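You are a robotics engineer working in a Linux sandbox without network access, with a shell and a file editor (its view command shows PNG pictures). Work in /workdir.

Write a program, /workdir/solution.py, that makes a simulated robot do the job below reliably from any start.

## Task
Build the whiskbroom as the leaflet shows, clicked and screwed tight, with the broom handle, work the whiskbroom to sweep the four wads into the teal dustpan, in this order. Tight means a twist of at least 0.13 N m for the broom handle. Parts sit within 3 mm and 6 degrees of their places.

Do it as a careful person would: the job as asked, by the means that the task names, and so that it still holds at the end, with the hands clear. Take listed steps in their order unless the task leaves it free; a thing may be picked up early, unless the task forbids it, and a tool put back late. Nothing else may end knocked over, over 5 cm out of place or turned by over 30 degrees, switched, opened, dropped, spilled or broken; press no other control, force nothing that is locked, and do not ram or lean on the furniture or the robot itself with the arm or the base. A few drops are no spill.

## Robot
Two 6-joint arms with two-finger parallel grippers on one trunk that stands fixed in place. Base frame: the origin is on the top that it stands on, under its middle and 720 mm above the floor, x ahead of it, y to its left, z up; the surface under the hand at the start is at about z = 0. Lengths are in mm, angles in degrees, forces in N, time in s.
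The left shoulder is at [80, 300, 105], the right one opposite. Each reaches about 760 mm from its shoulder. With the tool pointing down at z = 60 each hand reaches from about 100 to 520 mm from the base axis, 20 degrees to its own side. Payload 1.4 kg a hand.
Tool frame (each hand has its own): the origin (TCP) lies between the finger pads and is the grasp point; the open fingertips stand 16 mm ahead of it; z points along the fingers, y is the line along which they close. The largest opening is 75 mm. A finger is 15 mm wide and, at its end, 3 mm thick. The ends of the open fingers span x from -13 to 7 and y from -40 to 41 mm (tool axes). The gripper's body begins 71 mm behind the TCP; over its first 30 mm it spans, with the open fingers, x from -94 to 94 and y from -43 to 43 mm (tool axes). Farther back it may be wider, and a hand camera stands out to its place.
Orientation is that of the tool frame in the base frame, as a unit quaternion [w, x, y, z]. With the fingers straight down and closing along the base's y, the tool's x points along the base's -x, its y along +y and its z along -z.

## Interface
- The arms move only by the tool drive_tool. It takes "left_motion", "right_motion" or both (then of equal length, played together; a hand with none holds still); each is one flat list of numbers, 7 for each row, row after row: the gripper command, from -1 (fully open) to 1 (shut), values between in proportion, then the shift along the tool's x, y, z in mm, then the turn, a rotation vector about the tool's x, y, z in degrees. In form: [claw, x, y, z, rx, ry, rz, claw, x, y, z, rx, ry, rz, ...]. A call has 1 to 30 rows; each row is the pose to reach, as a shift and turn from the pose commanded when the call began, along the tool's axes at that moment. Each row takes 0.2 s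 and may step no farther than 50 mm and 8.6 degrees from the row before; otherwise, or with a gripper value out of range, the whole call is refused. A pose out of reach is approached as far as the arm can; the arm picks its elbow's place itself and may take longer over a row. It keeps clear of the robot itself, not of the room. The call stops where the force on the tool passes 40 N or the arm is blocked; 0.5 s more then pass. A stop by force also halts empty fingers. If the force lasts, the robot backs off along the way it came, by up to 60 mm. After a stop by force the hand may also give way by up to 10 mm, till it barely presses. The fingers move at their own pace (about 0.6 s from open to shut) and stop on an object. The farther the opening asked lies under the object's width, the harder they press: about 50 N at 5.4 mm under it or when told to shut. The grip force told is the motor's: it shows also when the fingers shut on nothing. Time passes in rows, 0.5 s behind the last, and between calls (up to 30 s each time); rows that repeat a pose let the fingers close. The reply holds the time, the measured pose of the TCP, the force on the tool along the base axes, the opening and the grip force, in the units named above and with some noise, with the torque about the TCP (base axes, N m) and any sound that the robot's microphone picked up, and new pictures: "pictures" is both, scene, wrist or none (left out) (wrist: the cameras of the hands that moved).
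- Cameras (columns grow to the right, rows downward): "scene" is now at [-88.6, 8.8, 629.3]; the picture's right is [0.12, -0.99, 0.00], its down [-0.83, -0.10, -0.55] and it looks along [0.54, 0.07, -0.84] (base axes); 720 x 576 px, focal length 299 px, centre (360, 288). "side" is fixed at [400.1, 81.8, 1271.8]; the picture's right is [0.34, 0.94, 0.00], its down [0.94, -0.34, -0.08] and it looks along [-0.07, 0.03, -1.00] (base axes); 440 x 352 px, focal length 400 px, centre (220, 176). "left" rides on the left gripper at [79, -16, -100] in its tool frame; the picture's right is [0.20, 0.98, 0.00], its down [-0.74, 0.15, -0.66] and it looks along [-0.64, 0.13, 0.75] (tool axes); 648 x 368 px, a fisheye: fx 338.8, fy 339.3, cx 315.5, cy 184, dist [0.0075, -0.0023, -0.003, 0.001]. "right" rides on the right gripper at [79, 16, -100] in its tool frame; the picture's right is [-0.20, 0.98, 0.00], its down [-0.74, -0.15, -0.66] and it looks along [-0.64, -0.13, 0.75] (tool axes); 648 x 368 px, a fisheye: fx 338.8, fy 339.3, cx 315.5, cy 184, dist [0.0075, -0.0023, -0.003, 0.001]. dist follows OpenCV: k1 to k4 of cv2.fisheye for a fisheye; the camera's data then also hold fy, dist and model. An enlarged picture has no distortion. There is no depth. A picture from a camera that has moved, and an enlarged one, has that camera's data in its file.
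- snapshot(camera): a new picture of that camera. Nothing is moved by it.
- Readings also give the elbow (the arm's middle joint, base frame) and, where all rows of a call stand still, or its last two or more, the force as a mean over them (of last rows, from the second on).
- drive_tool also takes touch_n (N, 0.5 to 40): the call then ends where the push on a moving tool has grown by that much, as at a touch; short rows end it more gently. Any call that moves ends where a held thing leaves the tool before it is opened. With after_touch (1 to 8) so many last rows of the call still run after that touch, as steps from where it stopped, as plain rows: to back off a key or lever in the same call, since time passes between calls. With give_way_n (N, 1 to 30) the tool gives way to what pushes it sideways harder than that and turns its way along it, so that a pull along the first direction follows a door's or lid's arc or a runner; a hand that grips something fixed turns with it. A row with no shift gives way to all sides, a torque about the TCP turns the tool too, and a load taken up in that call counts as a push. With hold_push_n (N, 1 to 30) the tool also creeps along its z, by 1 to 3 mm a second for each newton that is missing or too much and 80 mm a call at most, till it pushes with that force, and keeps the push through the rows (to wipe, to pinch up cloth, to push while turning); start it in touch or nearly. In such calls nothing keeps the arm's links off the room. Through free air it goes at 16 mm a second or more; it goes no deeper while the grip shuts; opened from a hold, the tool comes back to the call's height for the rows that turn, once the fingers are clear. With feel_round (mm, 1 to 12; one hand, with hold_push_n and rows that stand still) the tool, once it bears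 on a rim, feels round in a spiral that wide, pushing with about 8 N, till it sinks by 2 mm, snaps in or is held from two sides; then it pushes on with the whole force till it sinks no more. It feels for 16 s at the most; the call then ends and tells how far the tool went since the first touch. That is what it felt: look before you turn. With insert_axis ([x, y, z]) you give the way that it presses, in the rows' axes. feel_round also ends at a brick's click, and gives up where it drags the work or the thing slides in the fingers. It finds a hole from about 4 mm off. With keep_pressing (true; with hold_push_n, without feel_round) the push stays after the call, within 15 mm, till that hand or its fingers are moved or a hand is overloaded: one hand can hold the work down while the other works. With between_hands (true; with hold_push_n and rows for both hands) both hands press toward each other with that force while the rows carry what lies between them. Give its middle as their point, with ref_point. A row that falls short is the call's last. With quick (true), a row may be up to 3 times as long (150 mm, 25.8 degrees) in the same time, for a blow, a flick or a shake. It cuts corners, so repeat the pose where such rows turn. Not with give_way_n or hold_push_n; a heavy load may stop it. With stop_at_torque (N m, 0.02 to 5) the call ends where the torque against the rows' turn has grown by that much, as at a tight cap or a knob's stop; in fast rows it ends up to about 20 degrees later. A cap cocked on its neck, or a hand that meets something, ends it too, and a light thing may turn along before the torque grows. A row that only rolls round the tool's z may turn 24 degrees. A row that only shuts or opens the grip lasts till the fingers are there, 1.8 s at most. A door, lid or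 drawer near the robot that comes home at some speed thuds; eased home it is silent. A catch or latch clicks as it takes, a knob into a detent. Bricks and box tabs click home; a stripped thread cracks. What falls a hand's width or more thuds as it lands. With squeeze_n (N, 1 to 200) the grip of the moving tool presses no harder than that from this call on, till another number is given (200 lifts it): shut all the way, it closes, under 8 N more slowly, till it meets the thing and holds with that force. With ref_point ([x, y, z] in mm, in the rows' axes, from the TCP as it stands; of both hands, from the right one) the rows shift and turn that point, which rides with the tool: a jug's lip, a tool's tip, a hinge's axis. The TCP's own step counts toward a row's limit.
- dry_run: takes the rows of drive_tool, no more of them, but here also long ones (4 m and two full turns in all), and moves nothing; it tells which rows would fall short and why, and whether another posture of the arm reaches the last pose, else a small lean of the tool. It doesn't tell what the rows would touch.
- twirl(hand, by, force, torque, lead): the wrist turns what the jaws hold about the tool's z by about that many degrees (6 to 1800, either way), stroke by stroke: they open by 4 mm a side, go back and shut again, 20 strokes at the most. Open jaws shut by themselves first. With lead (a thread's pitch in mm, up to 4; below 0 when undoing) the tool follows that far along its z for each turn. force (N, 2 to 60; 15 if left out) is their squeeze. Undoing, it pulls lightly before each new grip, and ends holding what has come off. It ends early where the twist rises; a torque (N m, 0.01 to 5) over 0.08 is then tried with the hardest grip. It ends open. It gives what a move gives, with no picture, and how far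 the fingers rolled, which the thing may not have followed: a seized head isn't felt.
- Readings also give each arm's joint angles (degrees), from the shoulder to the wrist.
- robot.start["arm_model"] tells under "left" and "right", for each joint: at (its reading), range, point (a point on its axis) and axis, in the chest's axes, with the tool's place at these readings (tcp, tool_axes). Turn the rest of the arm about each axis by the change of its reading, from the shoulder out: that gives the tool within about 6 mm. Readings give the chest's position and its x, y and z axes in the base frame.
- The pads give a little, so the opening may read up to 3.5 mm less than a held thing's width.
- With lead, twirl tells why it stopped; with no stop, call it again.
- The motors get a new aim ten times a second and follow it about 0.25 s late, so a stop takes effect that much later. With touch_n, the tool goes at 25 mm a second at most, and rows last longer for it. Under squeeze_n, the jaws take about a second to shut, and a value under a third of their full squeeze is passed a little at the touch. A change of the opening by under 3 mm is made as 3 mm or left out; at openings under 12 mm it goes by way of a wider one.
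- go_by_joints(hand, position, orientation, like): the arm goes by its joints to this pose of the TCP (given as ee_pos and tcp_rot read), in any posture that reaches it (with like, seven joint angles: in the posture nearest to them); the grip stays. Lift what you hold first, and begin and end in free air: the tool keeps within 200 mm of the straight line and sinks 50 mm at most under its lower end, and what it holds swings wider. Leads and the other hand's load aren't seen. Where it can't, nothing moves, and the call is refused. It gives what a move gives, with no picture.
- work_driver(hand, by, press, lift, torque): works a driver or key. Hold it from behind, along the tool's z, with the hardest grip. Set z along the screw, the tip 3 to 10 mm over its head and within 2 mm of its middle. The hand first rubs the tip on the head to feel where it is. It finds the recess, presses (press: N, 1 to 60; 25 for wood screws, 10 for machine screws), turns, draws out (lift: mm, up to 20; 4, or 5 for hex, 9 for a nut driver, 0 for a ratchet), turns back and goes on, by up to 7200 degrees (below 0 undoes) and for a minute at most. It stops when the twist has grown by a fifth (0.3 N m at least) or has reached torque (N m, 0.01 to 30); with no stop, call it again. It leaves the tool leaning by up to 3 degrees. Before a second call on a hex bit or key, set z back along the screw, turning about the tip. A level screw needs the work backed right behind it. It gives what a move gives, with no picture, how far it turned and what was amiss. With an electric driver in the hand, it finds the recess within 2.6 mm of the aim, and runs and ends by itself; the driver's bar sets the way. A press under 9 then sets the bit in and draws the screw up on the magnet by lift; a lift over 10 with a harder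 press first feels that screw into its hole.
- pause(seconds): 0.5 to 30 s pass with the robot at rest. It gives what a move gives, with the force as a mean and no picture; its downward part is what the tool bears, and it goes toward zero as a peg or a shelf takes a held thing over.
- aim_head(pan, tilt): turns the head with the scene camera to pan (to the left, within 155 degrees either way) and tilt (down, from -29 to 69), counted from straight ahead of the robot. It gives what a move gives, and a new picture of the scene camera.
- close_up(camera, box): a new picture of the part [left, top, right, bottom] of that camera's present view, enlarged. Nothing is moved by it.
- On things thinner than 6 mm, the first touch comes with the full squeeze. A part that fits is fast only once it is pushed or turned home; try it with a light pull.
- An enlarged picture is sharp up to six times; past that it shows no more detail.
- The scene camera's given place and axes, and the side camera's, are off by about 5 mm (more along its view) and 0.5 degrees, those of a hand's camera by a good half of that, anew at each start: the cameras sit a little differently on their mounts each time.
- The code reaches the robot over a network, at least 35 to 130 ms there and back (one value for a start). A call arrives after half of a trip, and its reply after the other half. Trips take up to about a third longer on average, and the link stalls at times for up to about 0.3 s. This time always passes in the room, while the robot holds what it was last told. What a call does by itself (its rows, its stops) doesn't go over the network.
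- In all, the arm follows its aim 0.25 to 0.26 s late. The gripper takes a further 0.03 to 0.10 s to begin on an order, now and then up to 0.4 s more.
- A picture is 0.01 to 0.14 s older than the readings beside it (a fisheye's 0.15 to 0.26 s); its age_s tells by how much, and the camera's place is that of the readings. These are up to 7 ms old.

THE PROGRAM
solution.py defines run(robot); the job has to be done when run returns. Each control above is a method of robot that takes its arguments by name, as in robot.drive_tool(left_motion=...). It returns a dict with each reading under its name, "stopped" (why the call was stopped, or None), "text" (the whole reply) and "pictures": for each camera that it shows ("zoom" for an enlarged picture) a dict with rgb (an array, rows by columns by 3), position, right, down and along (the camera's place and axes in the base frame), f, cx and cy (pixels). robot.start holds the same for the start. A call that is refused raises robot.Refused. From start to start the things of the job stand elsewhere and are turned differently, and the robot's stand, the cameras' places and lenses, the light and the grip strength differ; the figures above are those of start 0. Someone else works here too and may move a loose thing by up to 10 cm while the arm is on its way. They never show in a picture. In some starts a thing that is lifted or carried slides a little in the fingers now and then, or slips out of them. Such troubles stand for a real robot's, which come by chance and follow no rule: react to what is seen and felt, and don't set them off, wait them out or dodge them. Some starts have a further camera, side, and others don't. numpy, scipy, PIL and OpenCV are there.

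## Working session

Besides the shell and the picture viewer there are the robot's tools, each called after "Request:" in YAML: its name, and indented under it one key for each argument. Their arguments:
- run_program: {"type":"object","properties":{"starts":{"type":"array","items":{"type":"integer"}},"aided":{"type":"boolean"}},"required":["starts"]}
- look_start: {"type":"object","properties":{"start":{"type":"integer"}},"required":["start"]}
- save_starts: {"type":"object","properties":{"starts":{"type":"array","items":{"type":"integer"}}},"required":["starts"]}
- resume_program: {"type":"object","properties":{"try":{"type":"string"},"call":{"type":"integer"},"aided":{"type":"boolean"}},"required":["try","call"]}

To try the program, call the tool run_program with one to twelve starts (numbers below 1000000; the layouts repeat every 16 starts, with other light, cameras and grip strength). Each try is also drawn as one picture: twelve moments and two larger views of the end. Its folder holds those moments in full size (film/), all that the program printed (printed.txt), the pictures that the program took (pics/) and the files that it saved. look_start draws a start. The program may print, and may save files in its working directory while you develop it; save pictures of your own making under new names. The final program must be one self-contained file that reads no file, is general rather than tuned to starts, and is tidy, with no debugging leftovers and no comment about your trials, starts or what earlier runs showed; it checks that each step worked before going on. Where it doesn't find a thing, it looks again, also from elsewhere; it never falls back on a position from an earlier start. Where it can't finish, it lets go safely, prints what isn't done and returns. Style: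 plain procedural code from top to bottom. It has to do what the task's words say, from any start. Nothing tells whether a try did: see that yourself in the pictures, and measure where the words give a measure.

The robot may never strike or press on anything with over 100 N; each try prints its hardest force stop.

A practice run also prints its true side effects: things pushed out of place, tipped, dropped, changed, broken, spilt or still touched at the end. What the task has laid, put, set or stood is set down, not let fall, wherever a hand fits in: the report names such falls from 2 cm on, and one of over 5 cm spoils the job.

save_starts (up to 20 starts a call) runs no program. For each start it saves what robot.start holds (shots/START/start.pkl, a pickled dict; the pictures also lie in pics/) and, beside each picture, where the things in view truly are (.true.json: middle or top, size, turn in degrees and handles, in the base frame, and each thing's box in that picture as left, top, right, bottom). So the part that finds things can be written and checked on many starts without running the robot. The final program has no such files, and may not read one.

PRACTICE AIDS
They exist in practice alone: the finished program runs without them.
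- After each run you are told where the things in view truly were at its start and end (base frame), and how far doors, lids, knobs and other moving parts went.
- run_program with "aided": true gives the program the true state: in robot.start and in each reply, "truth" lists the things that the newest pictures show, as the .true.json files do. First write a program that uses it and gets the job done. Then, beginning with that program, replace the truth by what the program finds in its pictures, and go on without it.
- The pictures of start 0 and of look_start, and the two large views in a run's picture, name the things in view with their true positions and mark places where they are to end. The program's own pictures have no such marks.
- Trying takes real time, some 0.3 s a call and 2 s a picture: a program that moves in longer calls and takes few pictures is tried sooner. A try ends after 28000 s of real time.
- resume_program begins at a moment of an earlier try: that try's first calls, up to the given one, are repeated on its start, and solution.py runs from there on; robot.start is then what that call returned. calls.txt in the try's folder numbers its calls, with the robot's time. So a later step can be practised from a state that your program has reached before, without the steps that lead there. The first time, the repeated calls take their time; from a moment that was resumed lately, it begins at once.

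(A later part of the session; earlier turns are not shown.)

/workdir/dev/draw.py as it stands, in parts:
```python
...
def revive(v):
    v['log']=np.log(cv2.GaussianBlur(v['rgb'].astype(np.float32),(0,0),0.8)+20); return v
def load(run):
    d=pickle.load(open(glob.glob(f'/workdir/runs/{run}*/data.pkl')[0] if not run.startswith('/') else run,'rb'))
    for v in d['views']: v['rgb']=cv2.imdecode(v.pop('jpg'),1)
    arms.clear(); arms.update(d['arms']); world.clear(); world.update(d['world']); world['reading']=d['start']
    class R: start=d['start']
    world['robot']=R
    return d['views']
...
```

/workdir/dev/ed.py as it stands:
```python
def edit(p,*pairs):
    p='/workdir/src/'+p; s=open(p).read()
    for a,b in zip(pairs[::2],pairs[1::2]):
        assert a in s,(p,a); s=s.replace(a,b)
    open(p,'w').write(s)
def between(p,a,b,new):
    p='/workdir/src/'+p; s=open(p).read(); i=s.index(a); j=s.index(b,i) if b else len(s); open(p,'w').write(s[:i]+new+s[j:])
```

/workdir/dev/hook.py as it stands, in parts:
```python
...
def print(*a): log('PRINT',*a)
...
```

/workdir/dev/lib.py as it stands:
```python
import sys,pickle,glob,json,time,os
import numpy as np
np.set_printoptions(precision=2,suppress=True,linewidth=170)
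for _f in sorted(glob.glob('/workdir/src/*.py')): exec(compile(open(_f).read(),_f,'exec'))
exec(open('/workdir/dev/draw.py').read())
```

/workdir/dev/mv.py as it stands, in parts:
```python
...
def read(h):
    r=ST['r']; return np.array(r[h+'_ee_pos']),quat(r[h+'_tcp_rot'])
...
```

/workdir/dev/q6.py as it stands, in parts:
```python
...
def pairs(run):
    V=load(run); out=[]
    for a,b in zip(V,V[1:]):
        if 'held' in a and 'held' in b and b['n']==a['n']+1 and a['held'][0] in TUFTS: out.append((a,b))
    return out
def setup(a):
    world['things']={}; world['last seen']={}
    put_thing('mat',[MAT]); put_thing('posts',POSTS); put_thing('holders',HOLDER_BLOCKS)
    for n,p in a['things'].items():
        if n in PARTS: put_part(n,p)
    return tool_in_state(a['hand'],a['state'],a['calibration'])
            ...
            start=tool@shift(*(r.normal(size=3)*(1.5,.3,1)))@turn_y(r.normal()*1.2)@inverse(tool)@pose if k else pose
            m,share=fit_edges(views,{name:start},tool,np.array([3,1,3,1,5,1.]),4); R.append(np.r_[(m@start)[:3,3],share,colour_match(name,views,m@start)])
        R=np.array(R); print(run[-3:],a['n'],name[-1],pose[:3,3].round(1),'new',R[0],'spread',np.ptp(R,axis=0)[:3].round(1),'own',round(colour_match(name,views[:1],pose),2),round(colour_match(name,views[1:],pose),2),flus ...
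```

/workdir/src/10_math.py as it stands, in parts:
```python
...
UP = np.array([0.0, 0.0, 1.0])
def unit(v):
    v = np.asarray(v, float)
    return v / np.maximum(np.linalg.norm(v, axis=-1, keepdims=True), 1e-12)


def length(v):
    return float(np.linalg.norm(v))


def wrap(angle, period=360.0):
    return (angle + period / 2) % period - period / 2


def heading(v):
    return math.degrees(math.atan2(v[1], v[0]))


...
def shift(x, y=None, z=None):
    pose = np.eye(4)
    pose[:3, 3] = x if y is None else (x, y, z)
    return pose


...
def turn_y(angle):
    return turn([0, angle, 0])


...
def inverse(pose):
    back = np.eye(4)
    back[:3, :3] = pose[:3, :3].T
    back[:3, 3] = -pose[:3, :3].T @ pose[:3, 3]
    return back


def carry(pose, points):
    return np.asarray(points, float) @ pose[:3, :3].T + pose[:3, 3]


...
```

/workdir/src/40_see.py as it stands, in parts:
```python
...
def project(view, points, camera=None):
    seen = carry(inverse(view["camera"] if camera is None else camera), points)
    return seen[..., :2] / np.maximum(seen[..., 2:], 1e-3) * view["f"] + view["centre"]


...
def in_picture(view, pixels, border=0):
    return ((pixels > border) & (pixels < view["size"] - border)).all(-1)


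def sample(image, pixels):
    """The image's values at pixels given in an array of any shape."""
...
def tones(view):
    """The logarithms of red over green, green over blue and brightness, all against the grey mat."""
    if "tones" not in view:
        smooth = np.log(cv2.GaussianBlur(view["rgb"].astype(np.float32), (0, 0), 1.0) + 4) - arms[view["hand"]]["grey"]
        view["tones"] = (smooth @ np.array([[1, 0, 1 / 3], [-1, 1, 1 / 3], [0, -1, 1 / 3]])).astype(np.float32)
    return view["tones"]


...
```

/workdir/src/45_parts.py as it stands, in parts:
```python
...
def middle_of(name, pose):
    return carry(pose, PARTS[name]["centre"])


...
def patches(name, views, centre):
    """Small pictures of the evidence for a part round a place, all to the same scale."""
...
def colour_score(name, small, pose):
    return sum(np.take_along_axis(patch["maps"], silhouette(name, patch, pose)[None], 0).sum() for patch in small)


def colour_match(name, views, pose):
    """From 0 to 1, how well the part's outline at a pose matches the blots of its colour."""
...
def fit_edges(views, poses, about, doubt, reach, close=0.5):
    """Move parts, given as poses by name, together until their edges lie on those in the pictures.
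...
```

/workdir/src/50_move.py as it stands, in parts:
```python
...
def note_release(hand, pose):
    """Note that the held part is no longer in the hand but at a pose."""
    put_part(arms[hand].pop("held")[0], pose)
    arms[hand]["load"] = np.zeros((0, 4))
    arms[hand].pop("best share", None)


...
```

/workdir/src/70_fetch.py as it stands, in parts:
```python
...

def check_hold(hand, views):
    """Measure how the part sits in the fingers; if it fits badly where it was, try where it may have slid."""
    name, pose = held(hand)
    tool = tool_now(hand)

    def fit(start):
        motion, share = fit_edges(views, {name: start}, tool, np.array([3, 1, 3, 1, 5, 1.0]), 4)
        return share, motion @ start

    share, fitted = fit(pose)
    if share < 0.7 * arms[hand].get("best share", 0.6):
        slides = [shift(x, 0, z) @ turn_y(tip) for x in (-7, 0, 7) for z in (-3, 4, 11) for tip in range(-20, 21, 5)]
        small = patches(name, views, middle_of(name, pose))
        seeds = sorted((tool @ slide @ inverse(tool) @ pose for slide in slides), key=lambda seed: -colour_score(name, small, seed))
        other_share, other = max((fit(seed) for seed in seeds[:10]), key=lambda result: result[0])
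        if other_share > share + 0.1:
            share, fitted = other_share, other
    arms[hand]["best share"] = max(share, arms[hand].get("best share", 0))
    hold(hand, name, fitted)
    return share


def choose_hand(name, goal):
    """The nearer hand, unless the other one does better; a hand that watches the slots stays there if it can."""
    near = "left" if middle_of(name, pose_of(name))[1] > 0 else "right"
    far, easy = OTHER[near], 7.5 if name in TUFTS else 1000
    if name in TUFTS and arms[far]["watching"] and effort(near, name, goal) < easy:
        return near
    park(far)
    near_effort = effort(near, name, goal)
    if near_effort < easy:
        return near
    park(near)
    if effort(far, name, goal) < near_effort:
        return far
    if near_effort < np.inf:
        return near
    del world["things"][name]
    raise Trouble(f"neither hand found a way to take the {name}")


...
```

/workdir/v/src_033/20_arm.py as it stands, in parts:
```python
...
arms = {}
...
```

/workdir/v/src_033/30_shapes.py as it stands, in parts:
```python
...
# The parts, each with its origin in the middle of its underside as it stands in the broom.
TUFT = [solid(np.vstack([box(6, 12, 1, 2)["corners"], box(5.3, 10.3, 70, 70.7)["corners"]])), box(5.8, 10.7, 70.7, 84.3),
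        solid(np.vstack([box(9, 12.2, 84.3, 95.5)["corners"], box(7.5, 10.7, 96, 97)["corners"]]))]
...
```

View /workdir/v/a.png

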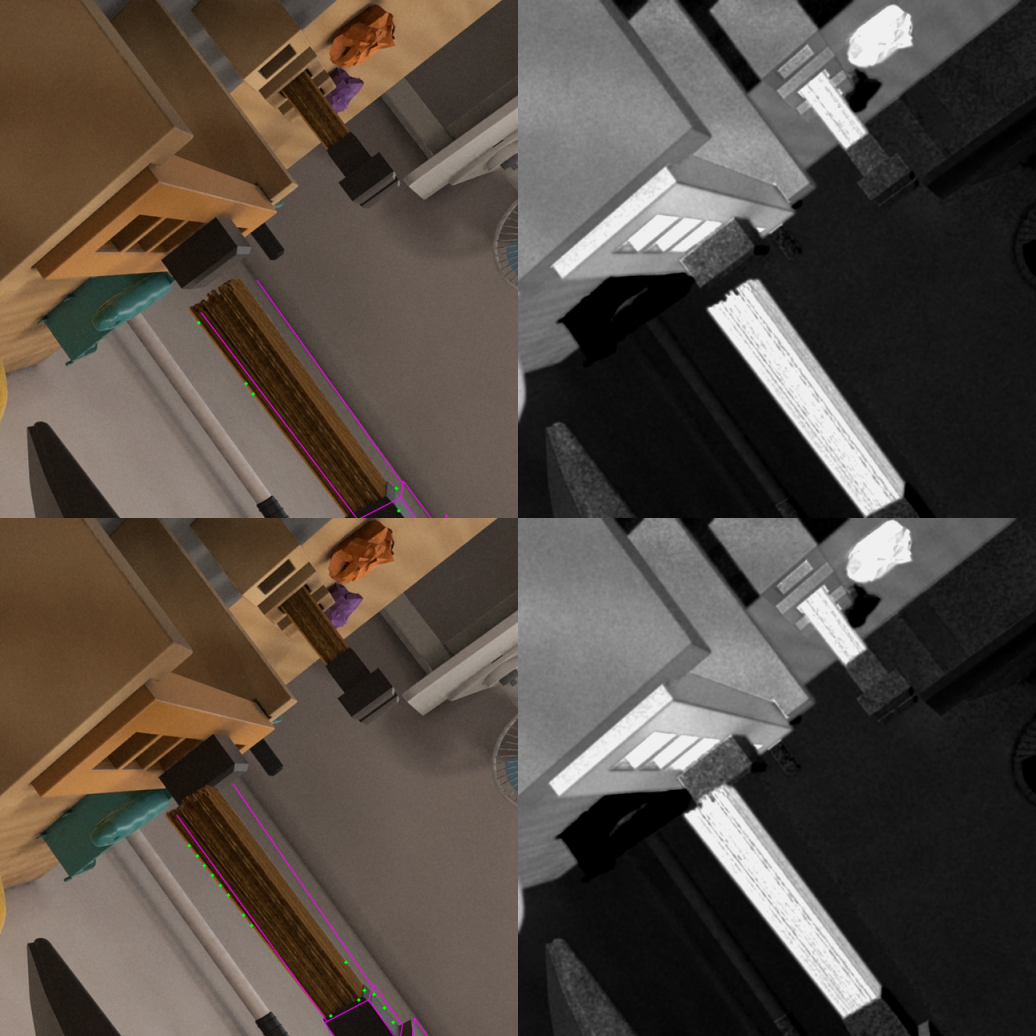

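```bash
cd /workdir; cat > dev/q8.py <<'EOF'
exec(open('dev/q6.py').read().split("if __name__")[0])
R=[]
for run in ('033_start115','033_start122','033_start112','033_start125','027_start100','027_start96','027_start101'):
  for k,(a,b) in enumerate(pairs(run)):
    if a['held'][1][2,3]<110 or k%2: continue
    for v in (a,b):
        v=dict(v); pose=a['held'][1]; eye=carry(inverse(pose),v['camera'][:3,3]); d=unit(eye*(1,1,0)); n=np.array([-d[1],d[0],0]); row=[]
        for z in (10,25,45,62):
            s=np.arange(-22,22,0.1); P=(np.array([0,0,z])+s[:,None]*n)[:,None]+np.linspace(-3,3,9)[:,None]*UP
            px=project(v,carry(pose,P)); w=sample(tones(v),px)[...,:2].sum(2).clip(.1,.85).mean(1)
            m=w>(w[:30].mean()+w[-30:].mean())/4+.42
            ok=in_picture(v,px).all() and max(w[:20].mean(),w[-20:].mean())<.4 and np.abs(np.diff(m*1)).sum()==2
            i=np.flatnonzero(m)
            if ok:
                # model widths by the same projection
                C=TUFT[0]['corners']; f=(z-1)/69.5; c=np.array([(sx*(6-.7*f),sy*(12-1.7*f),z) for sx in(-1,1) for sy in(-1,1)]); t=(c@n)*length(eye*(1,1,0))/(length(eye*(1,1,0))-c@d)
                row.append(round(s[i[-1]]-s[i[0]]-np.ptp(t),1))
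            else: row.append(np.nan)
        R.append([abs(wrap(heading(d),180))]+row)
    tones(a); a.pop('tones')
R=np.array(R)
for lo,hi in ((0,8),(8,16),(16,30),(30,60),(60,70),(70,78),(78,84),(84,91)):
    S=R[(R[:,0]>=lo)&(R[:,0]<hi)]
    if len(S): print(lo,hi,len(S),np.nanmedian(S[:,1:],0),np.nanstd(S[:,1:],0))
EOF
python dev/q8.py 2>&1 | grep -v Warn
```

```text
Traceback (most recent call last):
  File "/workdir/dev/q8.py", line 4, in <module>
    for k,(a,b) in enumerate(pairs(run)):
                             ~~~~~^^^^^
  File "<string>", line 3, in pairs
  File "<string>", line 32, in load
IndexError: list index out of range
```

```bash
cd /workdir; ls -la runs/*/data.pkl | tail -32 | awk '{print $5,$9}' | tr '\n' ' '; sed -i "s/,'033_start125'//" dev/q8.py; python dev/q8.py 2>&1 | grep -v Warn
```

```text
7374880 runs/015_start3/data.pkl 6509423 runs/015_start4/data.pkl 6319362 runs/015_start5/data.pkl 6558628 runs/015_start6/data.pkl 6540496 runs/015_start7/data.pkl 4158740 runs/016_start1/data.pkl 208623 runs/017_start1/data.pkl 1337315 runs/018_start1/data.pkl 2804354 runs/019_start1/data.pkl 8850795 runs/020_start1/data.pkl 3108620 runs/021_start1/data.pkl 190319 runs/022_start1/data.pkl 4820748 runs/023_start1/data.pkl 4524107 runs/024_start1/data.pkl 10054779 runs/025_start1/data.pkl 22460554 runs/027_start100/data.pkl 12737952 runs/027_start105/data.pkl 25716768 runs/027_start106/data.pkl 40303758 runs/027_start96/data.pkl 12616973 runs/027_start99/data.pkl 3987184 runs/028_start100/data.pkl 4731646 runs/029_start100/data.pkl 10820170 runs/030_start100/data.pkl 4167396 runs/031_start0/data.pkl 3516249 runs/031_start13/data.pkl 3310693 runs/031_start3/data.pkl 3709601 runs/032_start100/data.pkl 14174473 runs/033_start112/data.pkl 14385847 runs/033_start115/data.pkl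 35929186 runs/033_start122/data.pkl 102976 runs/034_start0/data.pkl 105424 runs/035_start0/data.pkl Traceback (most recent call last):
  File "/workdir/dev/q8.py", line 4, in <module>
    for k,(a,b) in enumerate(pairs(run)):
                             ~~~~~^^^^^
  File "<string>", line 3, in pairs
  File "<string>", line 32, in load
IndexError: list index out of range
```

```bash
cd /workdir; sed -i "s/027_start101/027_start106/" dev/q8.py; python dev/q8.py 2>&1 | grep -v Warn
```

```text
  if len(S): print(lo,hi,len(S),np.nanmedian(S[:,1:],0),np.nanstd(S[:,1:],0))
  var = nanvar(a, axis=axis, dtype=dtype, out=out, ddof=ddof,
0 8 33 [-0.4  -0.5  -0.45 -0.6 ] [1.37 0.75 0.75 0.82]
8 16 6 [-0.4  -0.8  -0.9  -0.85] [0.   0.09 0.05 0.23]
70 78 1 [-1.2 -1.2 -1.2  nan] [ 0.  0.  0. nan]
78 84 18 [-0.95 -1.05 -1.1  -1.2 ] [0.24 0.22 0.23 0.21]
84 91 20 [-1.45  0.   -0.05 -1.55] [0.67 0.87 0.76 0.05]
```

```bash
cd /workdir; sed -i 's/box(6, 12, 1, 2)\["corners"\], box(5.3, 10.3, 70, 70.7)/box(5.45, 11.75, 1, 2)["corners"], box(4.75, 10.05, 70, 70.7)/' src/30_shapes.py; sed -i 's/np.array(\[3,1,3,1,5,1.\]),4)/np.array([3,1,3,1,5,1.]),6)/' dev/q6.py; python dev/q6.py 033_start115
```

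```text
115 69 1 [  1.1  12.3 126.8] new [  1.97  12.35 126.43   0.81   0.83] spread [0. 0. 0.] own 0.82 0.72
115 76 1 [  1.1  12.9 115.5] new [  0.55  12.91 115.95   0.9    0.82] spread [0.  0.  0.1] own 0.85 0.74
115 79 1 [ 0.5 12.8 94.5] new [ 0.01 12.72 95.13  0.77  0.83] spread [0.1 0.  0. ] own 0.86 0.71
115 103 4 [  1.6 -15.1 126.3] new [  1.06 -15.08 126.78   0.83   0.83] spread [0.1 0.3 0. ] own 0.83 0.77
115 109 4 [ -2.1 -13.2 116.7] new [ -1.09 -13.   116.61   0.83   0.81] spread [0.  0.3 0. ] own 0.81 0.72
115 115 4 [ -2.1 -13.9 121.1] new [  0.55 -13.41 120.11   0.88   0.82] spread [0.  0.2 0. ] own 0.8 0.6
115 118 4 [  0.3 -12.3 117.4] new [  3.23 -11.76 116.36   0.82   0.82] spread [3.6 0.5 0.4] own 0.8 0.61
115 121 4 [  1.3 -11.8 101.3] new [  2.63 -11.8  101.46   0.8    0.78] spread [0.3 0.3 0.4] own 0.81 0.7
115 128 4 [ -2.4 -12.2 115.3] new [  0.45 -11.66 114.39   0.77   0.82] spread [0.  0.2 0.1] own 0.81 0.59
115 131 4 [ -0.3 -12.7 116.7] new [  2.66 -12.19 115.71   0.8    0.81] spread [0.  0.2 0.1] own 0.81 0.6
115 134 4 [  0.1 -11.7 101.3] new [  3.21 -11.51 101.35   0.78   0.79] spread [0.3 0.3 0.5] own 0.82 0.64
115 141 4 [  0.4 -12.3 114.3] new [  3.7  -11.73 114.36   0.81   0.81] spread [9.2 1.2 2.4] own 0.84 0.68
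115 144 4 [ -0.3 -13.8 100.9] new [  2.78 -13.63 100.95   0.65   0.8 ] spread [0.3 0.1 0.6] own 0.82 0.61
115 151 4 [ 10.7 -11.9 111.4] new [ 15.96  -9.   111.     0.59   0.49] spread [0.2 0.3 0.3] own 0.83 0.29
115 162 4 [  1.5 -11.2 126.7] new [ -3.03 -10.76 128.97   0.79   0.82] spread [0.  0.2 0.1] own 0.83 0.37
115 169 4 [ -0.7 -13.5 116.3] new [ -5.96 -12.82 118.97   0.67   0.81] spread [2.6 0.6 0.2] own 0.82 0.34
115 172 4 [  0.2 -12.8  98.6] new [  2.2  -10.74  98.58   0.48   0.56] spread [8.6 1.6 3. ] own 0.83 0.26
115 179 4 [ -0.4 -13.4 115. ] new [ -6.69 -13.17 117.99   0.7    0.81] spread [9.4 1.8 3.2] own 0.83 0.29
115 182 4 [  0.3 -12.6  98.6] new [ -5.92 -13.06 101.31   0.71   0.8 ] spread [8.1 2.3 2.4] own 0.83 0.28
115 189 4 [ -0.5 -14.8 116.8] new [-10.62 -14.65 118.7    0.58   0.76] spread [16.7  2.8  4.6] own 0.83 0.29
115 195 4 [ -0.8 -12.7 116.3] new [ -5.38 -12.43 119.1    0.67   0.81] spread [1.5 0.2 1.9] own 0.83 0.33
115 198 4 [  1.  -11.7  98.7] new [ 1.25 -9.82 99.31  0.43  0.57] spread [7.4 2.  2.9] own 0.83 0.23
115 203 4 [ -0.3 -12.9 114.6] new [  0.58 -11.03 114.49   0.56   0.52] spread [0.4 0.8 0.2] own 0.82 0.25
115 206 4 [  0.3 -12.   98. ] new [  1.62 -11.73 100.55   0.43   0.52] spread [12.7  2.8  3.9] own 0.83 0.2
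115 213 4 [  0.5 -14.  115.6] new [  1.02 -12.51 119.52   0.54   0.72] spread [9.5 1.5 3.6] own 0.83 0.28
115 216 4 [  0.9 -12.9  98.7] new [  4.88 -10.67 101.4    0.4    0.65] spread [2.  0.9 4.3] own 0.83 0.26
115 221 4 [  0.  -11.7 115.8] new [-10.83 -11.47 117.85   0.52   0.75] spread [4.4 0.3 0.9] own 0.84 0.26
115 224 4 [  0.5 -11.5  98.3] new [ 2.01 -9.02 98.72  0.45  0.55] spread [3.7 0.5 1.5] own 0.82 0.22
```

```bash
cd /workdir; cat > /tmp/e.py <<'EOF'
exec(open('/workdir/dev/ed.py').read())
between('70_fetch.py','def check_hold(','def choose_hand(','''def check_hold(hand, views):
    """Measure how the part sits in the fingers; if it fits badly where it was, try where it may have slid."""
    name, pose = held(hand)
    tool = tool_now(hand)

    def fit(start):
        motion, share = fit_edges(views, {name: start}, tool, np.array([3, 1, 3, 1, 5, 1.0]), 5)
        return (share + colour_match(name, views, motion @ start)) / 2, motion @ start

    score, fitted = fit(pose)
    if score < 0.87 * arms[hand].get("best score", 0.75):
        slides = [shift(x, 0, z) @ turn_y(tip) for x in (-7, 0, 7) for z in (-3, 4, 11) for tip in range(-20, 21, 4)]
        small = patches(name, views, middle_of(name, pose))
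        seeds = sorted((tool @ slide @ inverse(tool) @ pose for slide in slides), key=lambda seed: -colour_score(name, small, seed))
        other_score, other = max((fit(seed) for seed in seeds[:8]), key=lambda result: result[0])
        if other_score > score + 0.06:
            score, fitted = fit(other)
    arms[hand]["best score"] = max(score, arms[hand].get("best score", 0))
    hold(hand, name, fitted)
    return score


''')
edit('50_move.py','"best share"','"best score"')
EOF
python /tmp/e.py; cat > dev/q9.py <<'EOF'
exec(open('dev/q6.py').read().split("if __name__")[0])
r=np.random.default_rng(0); S={}
def held(h): return S['name'],S['pose']
def tool_now(h): return S['tool']
def hold(h,n,p): S['out']=p
for run in sys.argv[1:]:
    V=load(run); last=None; cnt=0
    for a,b in zip(V,V[1:]):
        if not('held' in a and 'held' in b and b['n']==a['n']+1): continue
        tool=setup(a); name,pose=a['held']; cnt=cnt+1 if name==last else 0; last=name
        if cnt>(30 if '115' in run else 2) or '115' in run and cnt%3: continue
        views=[revive(dict(a)),revive(dict(b))]; R=[]; t=time.time()
        for k in range(4):
            start=tool@shift(*(r.normal(size=3)*(1.5,.3,1)*(1,1,2,3)[k]))@turn_y(r.normal()*(1,1.2,4,8)[k])@inverse(tool)@pose if k else pose
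            S.update(name=name,pose=start,tool=tool); arms[a['hand']].pop('best score',0); sc=check_hold(a['hand'],views); R.append(np.r_[S['out'][:3,3],sc])
        R=np.array(R); print(run[-3:],a['n'],name[-6:],pose[:3,3].round(1),'d',(R[0,:3]-pose[:3,3]).round(1),R[:,3],'err',np.linalg.norm(R[1:,:2]-R[0,:2],axis=1).round(1),'%.1fs'%((time.time()-t)/4),flush=True)
EOF
(python dev/q9.py 033_start115 033_start122 > /tmp/a.txt & python dev/q9.py 027_start100 > /tmp/b.txt; wait); cat /tmp/a.txt /tmp/b.txt | sed 's/  */ /g'
```

```text
115 69 tuft 1 [ 1.1 12.3 126.8] d [ 0.9 0.1 -0.4] [0.83 0.82 0.69 0.83] err [0. 4.1 0. ] 0.1s
115 103 tuft 4 [ 1.6 -15.1 126.3] d [-0.6 -0.1 0.4] [0.84 0.81 0.66 0.85] err [0. 4.2 0.1] 0.1s
115 118 tuft 4 [ 0.3 -12.3 117.4] d [ 3. 0.7 -1. ] [0.81 0.83 0.82 0.84] err [0.1 0.2 0.3] 0.6s
115 131 tuft 4 [ -0.3 -12.7 116.7] d [ 2.9 0.5 -1. ] [0.82 0.85 0.67 0.85] err [0.2 4.5 0.3] 0.5s
115 144 tuft 4 [ -0.3 -13.8 100.9] d [ 2.8 0.1 -0.1] [0.73 0.78 0.69 0.66] err [0.4 4. 1.5] 0.2s
115 169 tuft 4 [ -0.7 -13.5 116.3] d [-3. 1.1 1.7] [0.65 0.75 0.72 0.77] err [2.3 2.3 2.2] 1.4s
115 182 tuft 4 [ 0.3 -12.6 98.6] d [-6.1 -0.6 3.2] [0.75 0.78 0.77 0.74] err [0.1 0.1 0.1] 1.6s
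115 198 tuft 4 [ 1. -11.7 98.7] d [-5.5 -0.6 3.4] [0.76 0.77 0.76 0.73] err [0.6 0.6 0.1] 2.0s
115 213 tuft 4 [ 0.5 -14. 115.6] d [-6.2 0.6 3.3] [0.76 0.76 0.77 0.79] err [0.3 0.2 0.1] 1.4s
115 224 tuft 4 [ 0.5 -11.5 98.3] d [-5.4 -0.7 3.4] [0.68 0.75 0.7 0.56] err [2. 0.7 6.6] 1.6s
122 68 tuft 1 [ 2.4 12.4 125.9] d [-0.2 0.1 0.2] [0.83 0.82 0.82 0.79] err [0. 0. 0.1] 0.2s
122 75 tuft 1 [ -0. 13. 117.8] d [-0.5 0. 0.5] [0.82 0.81 0.82 0.68] err [0.1 0.1 3.7] 0.5s
122 78 tuft 1 [ 0.8 12.7 93.6] d [-0.7 0.1 0.2] [0.75 0.77 0.76 0.75] err [0.1 0.2 0.1] 0.5s
122 102 tuft 4 [ 3.7 -13.8 128.3] d [-0.6 -0.1 0.4] [0.84 0.82 0.85 0.87] err [0. 0. 0.] 0.5s
122 109 tuft 4 [ -1.2 -12.9 114.2] d [-0.5 -0.1 0.7] [0.8 0.77 0.8 0.77] err [0. 0. 0.] 0.1s
122 112 tuft 4 [ 0.2 -13.3 93.6] d [-0.2 -0.2 0.9] [0.75 0.76 0.66 0.76] err [0. 5.1 0.1] 0.5s
122 136 tuft 2 [ 1.1 37.3 125.6] d [-0.5 0. 0.5] [0.87 0.85 0.81 0.7 ] err [0. 0.1 4.7] 0.1s
122 143 tuft 2 [ 0.4 39.1 116.5] d [-0.4 -0.1 0.7] [0.78 0.79 0.8 0.67] err [0.1 0. 4.3] 0.5s
122 146 tuft 2 [ 0.9 38.1 94.5] d [-0.7 0. 0.4] [0.77 0.67 0.71 0.74] err [4.9 0.4 0.1] 0.2s
122 171 tuft 5 [ -0.4 -42.4 128.2] d [ 3.1 0.2 -0.8] [0.83 0.83 0.85 0.85] err [0. 0.1 0. ] 0.8s
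122 177 tuft 5 [ -0.9 -38.3 116.1] d [ 3.6 0.2 -0.9] [0.75 0.8 0.81 0.78] err [0. 0.1 0.2] 0.5s
122 180 tuft 5 [ -0.7 -38. 101.1] d [ 4.6 -0.1 -0.3] [0.8 0.66 0.81 0.81] err [4.2 0.1 0. ] 0.5s
122 241 tuft 6 [ 1.1 -66.9 127.2] d [-0.5 0. 0.5] [0.85 0.85 0.83 0.83] err [0. 0. 0.1] 0.1s
122 248 tuft 6 [ 0.7 -62.9 116.7] d [-0.5 0.1 0.4] [0.79 0.78 0.8 0.8 ] err [0. 0. 0.1] 0.5s
122 251 tuft 6 [ 0.4 -64.2 94.8] d [-0.5 -0.3 0.5] [0.78 0.8 0.67 0.8 ] err [0.1 3.5 0.1] 0.5s
122 276 tuft 3 [ -1.4 65.1 124.2] d [-0.3 -0.1 0.7] [0.82 0.81 0.73 0.73] err [0.1 0.2 0.3] 0.4s
122 282 tuft 3 [ -0.3 63. 117. ] d [-0.3 0.4 0.5] [0.68 0.68 0.76 0.67] err [0.1 0.2 0.7] 0.4s
122 285 tuft 3 [-0.2 63.7 99.6] d [-1.9 -0.1 2. ] [0.72 0.7 0.78 0.67] err [0.1 0.2 0.3] 0.5s
122 341 oulder [ 2.8 -0.5 125.5] d [ 0. 0. -0.] [0.73 0.71 0.74 0.73] err [0.1 0. 0.2] 0.1s
122 348 oulder [ -0.3 -0.2 116.6] d [-0. 0. 0.] [0.73 0.74 0.74 0.69] err [0. 0.5 0.8] 0.6s
122 392 collar [ 3.3 1.1 189.5] d [-0.1 0. 0. ] [0.76 0.78 0.78 0.76] err [0.2 0.4 0.2] 0.2s
122 399 collar [ 0.5 0.2 177.7] d [-0. 0. 0.] [0.84 0.84 0.82 0.84] err [0. 0.1 0.1] 0.5s
122 424 handle [ 1.9 -0.6 189.7] d [-0. 0. 0.] [0.65 0.64 0.66 0.65] err [0. 0. 0.] 0.5s
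122 430 handle [ 0.7 0.1 178.2] d [-0. -0. -0.] [0.66 0.63 0.55 0.62] err [0.1 0.1 0. ] 0.6s
122 524 sleeve [ -0.4 -0.6 299.3] d [-0. 0. 0.] [0.84 0.88 0.88 0.79] err [0. 0.1 0.4] 0.1s
122 531 sleeve [ -0.4 0.1 286.1] d [-0. -0. -0.] [0.84 0.83 0.86 0.66] err [0. 0. 2.7] 0.9s
122 592 cap [ 2.4 1.8 298.8] d [-0.1 -0. -0. ] [0.8 0.79 0.8 0.8 ] err [0. 0. 0.] 0.4s
122 598 cap [ -0.6 0.6 284.6] d [-0. 0. -0.] [0.81 0.82 0.79 0.76] err [0. 0. 0.3] 0.2s
122 601 cap [ 0.3 0.1 284.4] d [-0. -0. -0.] [0.77 0.75 0.79 0.71] err [0.1 0.1 1.6] 0.2s
100 68 tuft 1 [ 2.4 11. 120.6] d [-0.4 0.2 0.2] [0.76 0.76 0.72 0.79] err [0.2 2.5 0.7] 0.1s
100 75 tuft 1 [ 0.2 13.2 103.7] d [0.2 0.2 0.3] [0.8 0.77 0.68 0.77] err [0. 5.5 3. ] 0.1s
100 99 tuft 4 [ 1.3 -65.9 123. ] d [-0.4 -0.1 0. ] [0.78 0.76 0.75 0.77] err [0.5 0.1 0.2] 0.3s
100 104 tuft 4 [ -0.8 -63.9 103. ] d [-0.3 0. 0.1] [0.8 0.78 0.76 0.76] err [0. 3.1 0. ] 0.5s
100 128 tuft 2 [ 1.6 36.5 120.7] d [-0.5 -0.1 0.2] [0.71 0.74 0.74 0.65] err [1.4 0.2 4. ] 0.1s
100 133 tuft 2 [ -0.3 38.1 102.4] d [-0.5 0.1 0.2] [0.82 0.8 0.69 0.66] err [1.2 3.7 5.9] 0.1s
100 157 tuft 5 [ -0.6 -39.6 121.9] d [-0.4 0. 0.1] [0.8 0.75 0.75 0.77] err [1.1 0.1 0.1] 1.2s
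100 164 tuft 5 [ 0.2 -37.6 101.8] d [-0.5 0. 0.1] [0.78 0.79 0.66 0.78] err [0.1 6.4 0.2] 0.5s
100 189 tuft 6 [ 0.5 -12.9 120.5] d [-0.4 -0.1 0.3] [0.77 0.75 0.69 0.85] err [1.4 3.1 0. ] 0.5s
100 194 tuft 6 [ -0.3 -13.1 104.1] d [-0.4 -0.1 0.2] [0.8 0.81 0.77 0.75] err [0.1 1.7 0.3] 0.5s
100 220 tuft 3 [ 0.2 62.8 122.2] d [-0.2 0.2 0.3] [0.76 0.72 0.79 0.76] err [1. 0.3 0.3] 0.1s
100 224 tuft 3 [ 0.2 63.4 103.4] d [-0.5 0.2 0.2] [0.81 0.78 0.74 0.71] err [0. 0.1 3.6] 0.5s
100 261 oulder [ 1. -0.6 124.9] d [-0.1 -0. -0. ] [0.79 0.78 0.78 0.79] err [0.2 0.1 0. ] 0.4s
100 266 oulder [ 0.2 0.5 115.2] d [-0.1 -0. 0. ] [0.75 0.74 0.75 0.75] err [0.1 0. 0.1] 0.4s
100 297 collar [ 3.1 1.8 190.6] d [-0.1 0.2 0. ] [0.79 0.82 0.81 0.79] err [0.1 0.2 0.2] 0.5s
100 304 collar [ 0.9 -0.3 178.4] d [-0.1 0.1 -0. ] [0.83 0.83 0.73 0.81] err [0.3 0.8 0.2] 0.6s
100 310 collar [ -0.5 0.3 178.7] d [-0.2 0.1 -0.1] [0.84 0.84 0.75 0.68] err [0.1 0.6 1.5] 0.2s
100 336 handle [ 4.2 -4.5 189.7] d [0. 0. 0.] [0.54 0.53 0.42 0.54] err [0. 5. 0.1] 0.6s
100 343 handle [ -1.1 1. 179.5] d [ 0. -0. 0.] [0.52 0.51 0.49 0.5 ] err [0. 0. 0.] 0.6s
100 346 handle [ -0.3 0.2 179.2] d [ 0. -0. 0.] [0.54 0.55 0.4 0.36] err [0. 0.5 0.3] 0.6s
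100 449 sleeve [ 2.4 1.3 296.8] d [-0. 0. -0.] [0.82 0.81 0.81 0.8 ] err [0. 0. 0.] 0.3s
100 454 sleeve [ 0.6 0.2 284.5] d [-0. 0. -0.] [0.83 0.82 0.76 0.78] err [0. 0.7 0. ] 0.1s
100 511 cap [ 1. 1.5 297.1] d [-0.3 0.4 -0. ] [0.68 0.69 0.68 0.68] err [0.1 0.1 0.2] 0.5s
100 517 cap [ 0.5 -0.5 284.2] d [-0.3 0.5 0.1] [0.68 0.65 0.66 0.67] err [0.2 0. 0.1] 0.7s
```

```bash
cd /workdir && wc -l src/*.py && ls && cat mk && cat dev/hook.py && cat dev/e10.py
```

```text
   122 src/10_math.py
   195 src/20_arm.py
   173 src/30_shapes.py
   267 src/40_see.py
   289 src/45_parts.py
   338 src/50_move.py
   174 src/55_grip.py
   102 src/60_start.py
   457 src/70_fetch.py
   243 src/80_sweep.py
    92 src/90_run.py
  2452 total
dev
lg
mk
pics
runs
shots
solution.py
src
start0
v
#!/usr/bin/env python3
import sys,glob,base64,zlib,pickle
src=''.join(open(f).read() for f in sorted(glob.glob('/workdir/src/*.py')))
res=''
if len(sys.argv)>2:
    raw=open(glob.glob(f'/workdir/runs/{sys.argv[2]}*/ck_{sys.argv[3]}.pkl')[0],'rb').read(); res=base64.b64encode(zlib.compress(raw)).decode(); print('resume at call',pickle.loads(raw)[0])
src+=open('/workdir/dev/hook.py').read()+open(f'/workdir/dev/{sys.argv[1]}.py').read()+f'\nRESUME={res!r}\n'
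open('/workdir/solution.py','w').write(src)
exec(src.replace("open('log.txt','w',buffering=1)",'None'))
import pickle, time, traceback
_LOG=open('log.txt','w',buffering=1); VIEWS=[]; NCALL=[0]; TRUTH={}; SEEN=set(); FORCES=[]
np.set_printoptions(precision=2,suppress=True,linewidth=170)
import builtins; _print=builtins.print
def log(*a): _print(f"[{NCALL[0]} t={world['reading']['t']:.0f} cpu={time.process_time():.0f}]",*a,file=_LOG)
_take=take_picture
def take_picture(*a,**k):
    v=_take(*a,**k); VIEWS.append(v); v['n']=NCALL[0]; v['things']={k:t['pose'] for k,t in world['things'].items()}; v['calibration']=arms[v['hand']]['calibration'].copy(); return v
_call=call
def call(control,**k):
    NCALL[0]+=1
    r=_call(control,**k)
    for t in r.get('truth') or []: TRUTH[t['name']+(str(round(t['centre'][0]/60))+str(round(t['centre'][1]/30)) if 'tuft' in t['name'] else '')]=t
    for key in r:
        if key not in SEEN and not SEEN.add(key) and key not in world['robot'].start and 'times; it has' not in key and 'joints allow' not in key and 'mean force' not in key and key not in('truth',): log('KEY',key,str(r[key])[:300])
    for line in r.get('text','').split('\n'):
        if control!='close_up' and not line.startswith(('t:','left_','right_','chest','head','left ','right ','heard','stop')) and line.strip() and line[:25] not in SEEN:
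            log('TEXT',line[:200])
            if 'sound' not in line and 'click' not in line: SEEN.add(line[:25])
    if control=='drive_tool':
        for h in SIDE:
            if h+'_motion' in k: FORCES.append((h,NCALL[0],arms[h]['aim'].copy(),k[h+'_motion'][-7:],read_joints(h),r[h+'_force'],r[h+'_moment'],r.get('stopped')))
    if r.get('heard'): log('HEARD',r['heard'])
    if r.get('stopped'): log('STOP',r['stopped'][:110],[read_joints(h).round() for h in SIDE if h+'_motion' in k])
    return r
def dump():
    out=[{**{k:x for k,x in v.items() if k not in('log','rgb','tones','warmth')},'jpg':cv2.imencode('.jpg',v['rgb'],[1,97,cv2.IMWRITE_JPEG_SAMPLING_FACTOR,cv2.IMWRITE_JPEG_SAMPLING_FACTOR_444])[1]} for v in VIEWS]
    pickle.dump({'views':out,'forces':FORCES,'truth':TRUTH,'last':{k:v for k,v in world['reading'].items() if k!='pictures'},'arms':arms,'world':{k:v for k,v in world.items() if k not in('robot','reading','grips','survey')},'start':{k:v for k,v in world['robot'].start.items() if k!='pictures'}},open('data.pkl','wb'))
DONE=[]
def checkpoint(name):
    DONE.append(name); call('pause',seconds=0.5)
    pickle.dump((NCALL[0],DONE,arms,{k:v for k,v in world.items() if k not in('robot','reading','grips','survey')},TRUTH),open(f'ck_{name.replace(" ","")}.pkl','wb')); log('CHECKPOINT',name)
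def todo(name): return name not in DONE
def run(robot):
    if RESUME:
        import base64,zlib
        NCALL[0],done,a,w,t=pickle.loads(zlib.decompress(base64.b64decode(RESUME))); DONE.extend(done); arms.update(a); world.update(w); TRUTH.update(t)
        for h in SIDE: arms[h].setdefault('troubles',0); arms[h].setdefault('lag',np.zeros(6)); arms[h].setdefault('pull',np.zeros(6))
        world.setdefault('put on',None); world.setdefault('last seen',{}); world.setdefault('searches',0); world.setdefault('in holder',set())
        world.update(heard='',robot=robot,reading=robot.start,grips=all_grips())
    try: experiment(robot)
    except Exception: log(traceback.format_exc()); _print('ERROR')
    dump()
def true_at(name):
    b=TRUTH['bristle bar']; return carry(inverse(shift(*b['centre'][:2],0)@turn_z(b['yaw']+90)),TRUTH[name]['centre'])

def traced(f,show=lambda r:r):
    def g(*a,**k):
        r=f(*a,**k); log(f.__name__,*[x for x in a if isinstance(x,str)],show(r)); return r
    g.__name__=f.__name__
    return g
def tf(T): return 'h%.0f l%.0f %s'%(heading(T[:3,2]),angle_between(T[:3,2],-UP),'lo' if T[2,0]<0 else 'hi')
plan_move=traced(plan_move,lambda r:(tf(r[0]),r[1],r[2][:3,3].round(),r[3]))
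best_pose=traced(best_pose,lambda r:(r[0][:3,3].round(1),'tilt',round(angle_between(r[0][:3,2],UP)),'yaw',round(heading(r[0][:3,0])),round(r[1],2)))
_ch=check_hold
def check_hold(hand,views):
    a=held_pose(hand); r=_ch(hand,views)
    for v in views: v['held']=held(hand)
    log('check_hold',change_between(a,held_pose(hand)).round(1),'at',held_pose(hand)[:3,3].round(1),'share %.2f'%r,[round(float(v.get('share',-1)),2) for v in views]); return r
_st=settle
def settle(hand,start,goal,point,within,**k):
    n=NCALL[0]; r=_st(hand,start,goal,point,within,**k); log('settle',NCALL[0]-n,(carry(tool_now(hand),point)-carry(goal,point)).round(1),change_between(goal,tool_now(hand))[3:].round(1)); return r
take=traced(take,lambda r:[opening(h) for h in SIDE])
def F(h): return np.array(world['reading'][h+'_force'])
def M(h): return np.array(world['reading'][h+'_moment'])
def text(): return world['reading']['text']

def tr(name):
    t=TRUTH[name]; return true_at(name).round(1),'yaw',t['yaw']-TRUTH['bristle bar']['yaw'],'tilt',t['tilt'],'bar',TRUTH['bristle bar']['centre'],TRUTH['bristle bar']['tilt']

def print(*a): log('PRINT',*a)
FULL={'shoulder':'broom shoulder','sleeve':'grip sleeve','collar':'broom collar','cap':'hanging cap','handle':'broom handle'}
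height_seen=traced(height_seen,lambda r:(r if r is None else round(r,1),M('right')[2]))
search=traced(search,lambda r:'')
set_down=traced(set_down,lambda r:'')
BAR0=[None]
def true_at(name):
    if BAR0[0] is None:
        b=TRUTH.setdefault('bar0',TRUTH['bristle bar']); BAR0[0]=shift(*b['centre'][:2],0)@turn_z(b['yaw']+90)
    return carry(inverse(BAR0[0]),TRUTH[name]['centre'])
def show_wads(r):
    out=[]
    for n in WADS+['dustpan']:
        k='teal dustpan' if n=='dustpan' else n.replace('amber','orange').replace(' ',' tissue ')
        if k in TRUTH and n in world['things']: out.append((true_at(k)-pose_of(n)[:3,3])[:2].round())
    return r,out,(wad_places().round(),work_left(wad_places()),pose_of('dustpan')[:2,3].round(),round(heading(pose_of('dustpan')[:3,0]))) if r else ''
survey_wads=traced(survey_wads,show_wads)
plan_stroke=traced(plan_stroke,lambda S:S if S is None else [(p[:3,3].round(),round(heading(p[:3,0]))) for p in S[::16]])
move_dustpan=traced(move_dustpan); put_aside=traced(put_aside); get_clear=traced(get_clear); push=traced(push)
_tb=take_broom
def take_broom():
    _tb(); checkpoint('broom')
def experiment(robot):
    try:
        if todo('ready'):
            begin(robot); get_ready(); checkpoint('ready')
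        if 'bristle bar' in TRUTH: true_at('bristle bar')
        for name in ORDER:
            if todo(name):
                persist(add_part,name)
                if name in FULL and FULL[name] in TRUTH: log('TRUTH',name,tr(FULL[name]))
                checkpoint(name)
        if world['built']: finish_broom()
        persist(sweep_wads); log('ALL DONE')
    except Trouble as trouble:
        log('GAVE UP',trouble)
    withdraw()
```

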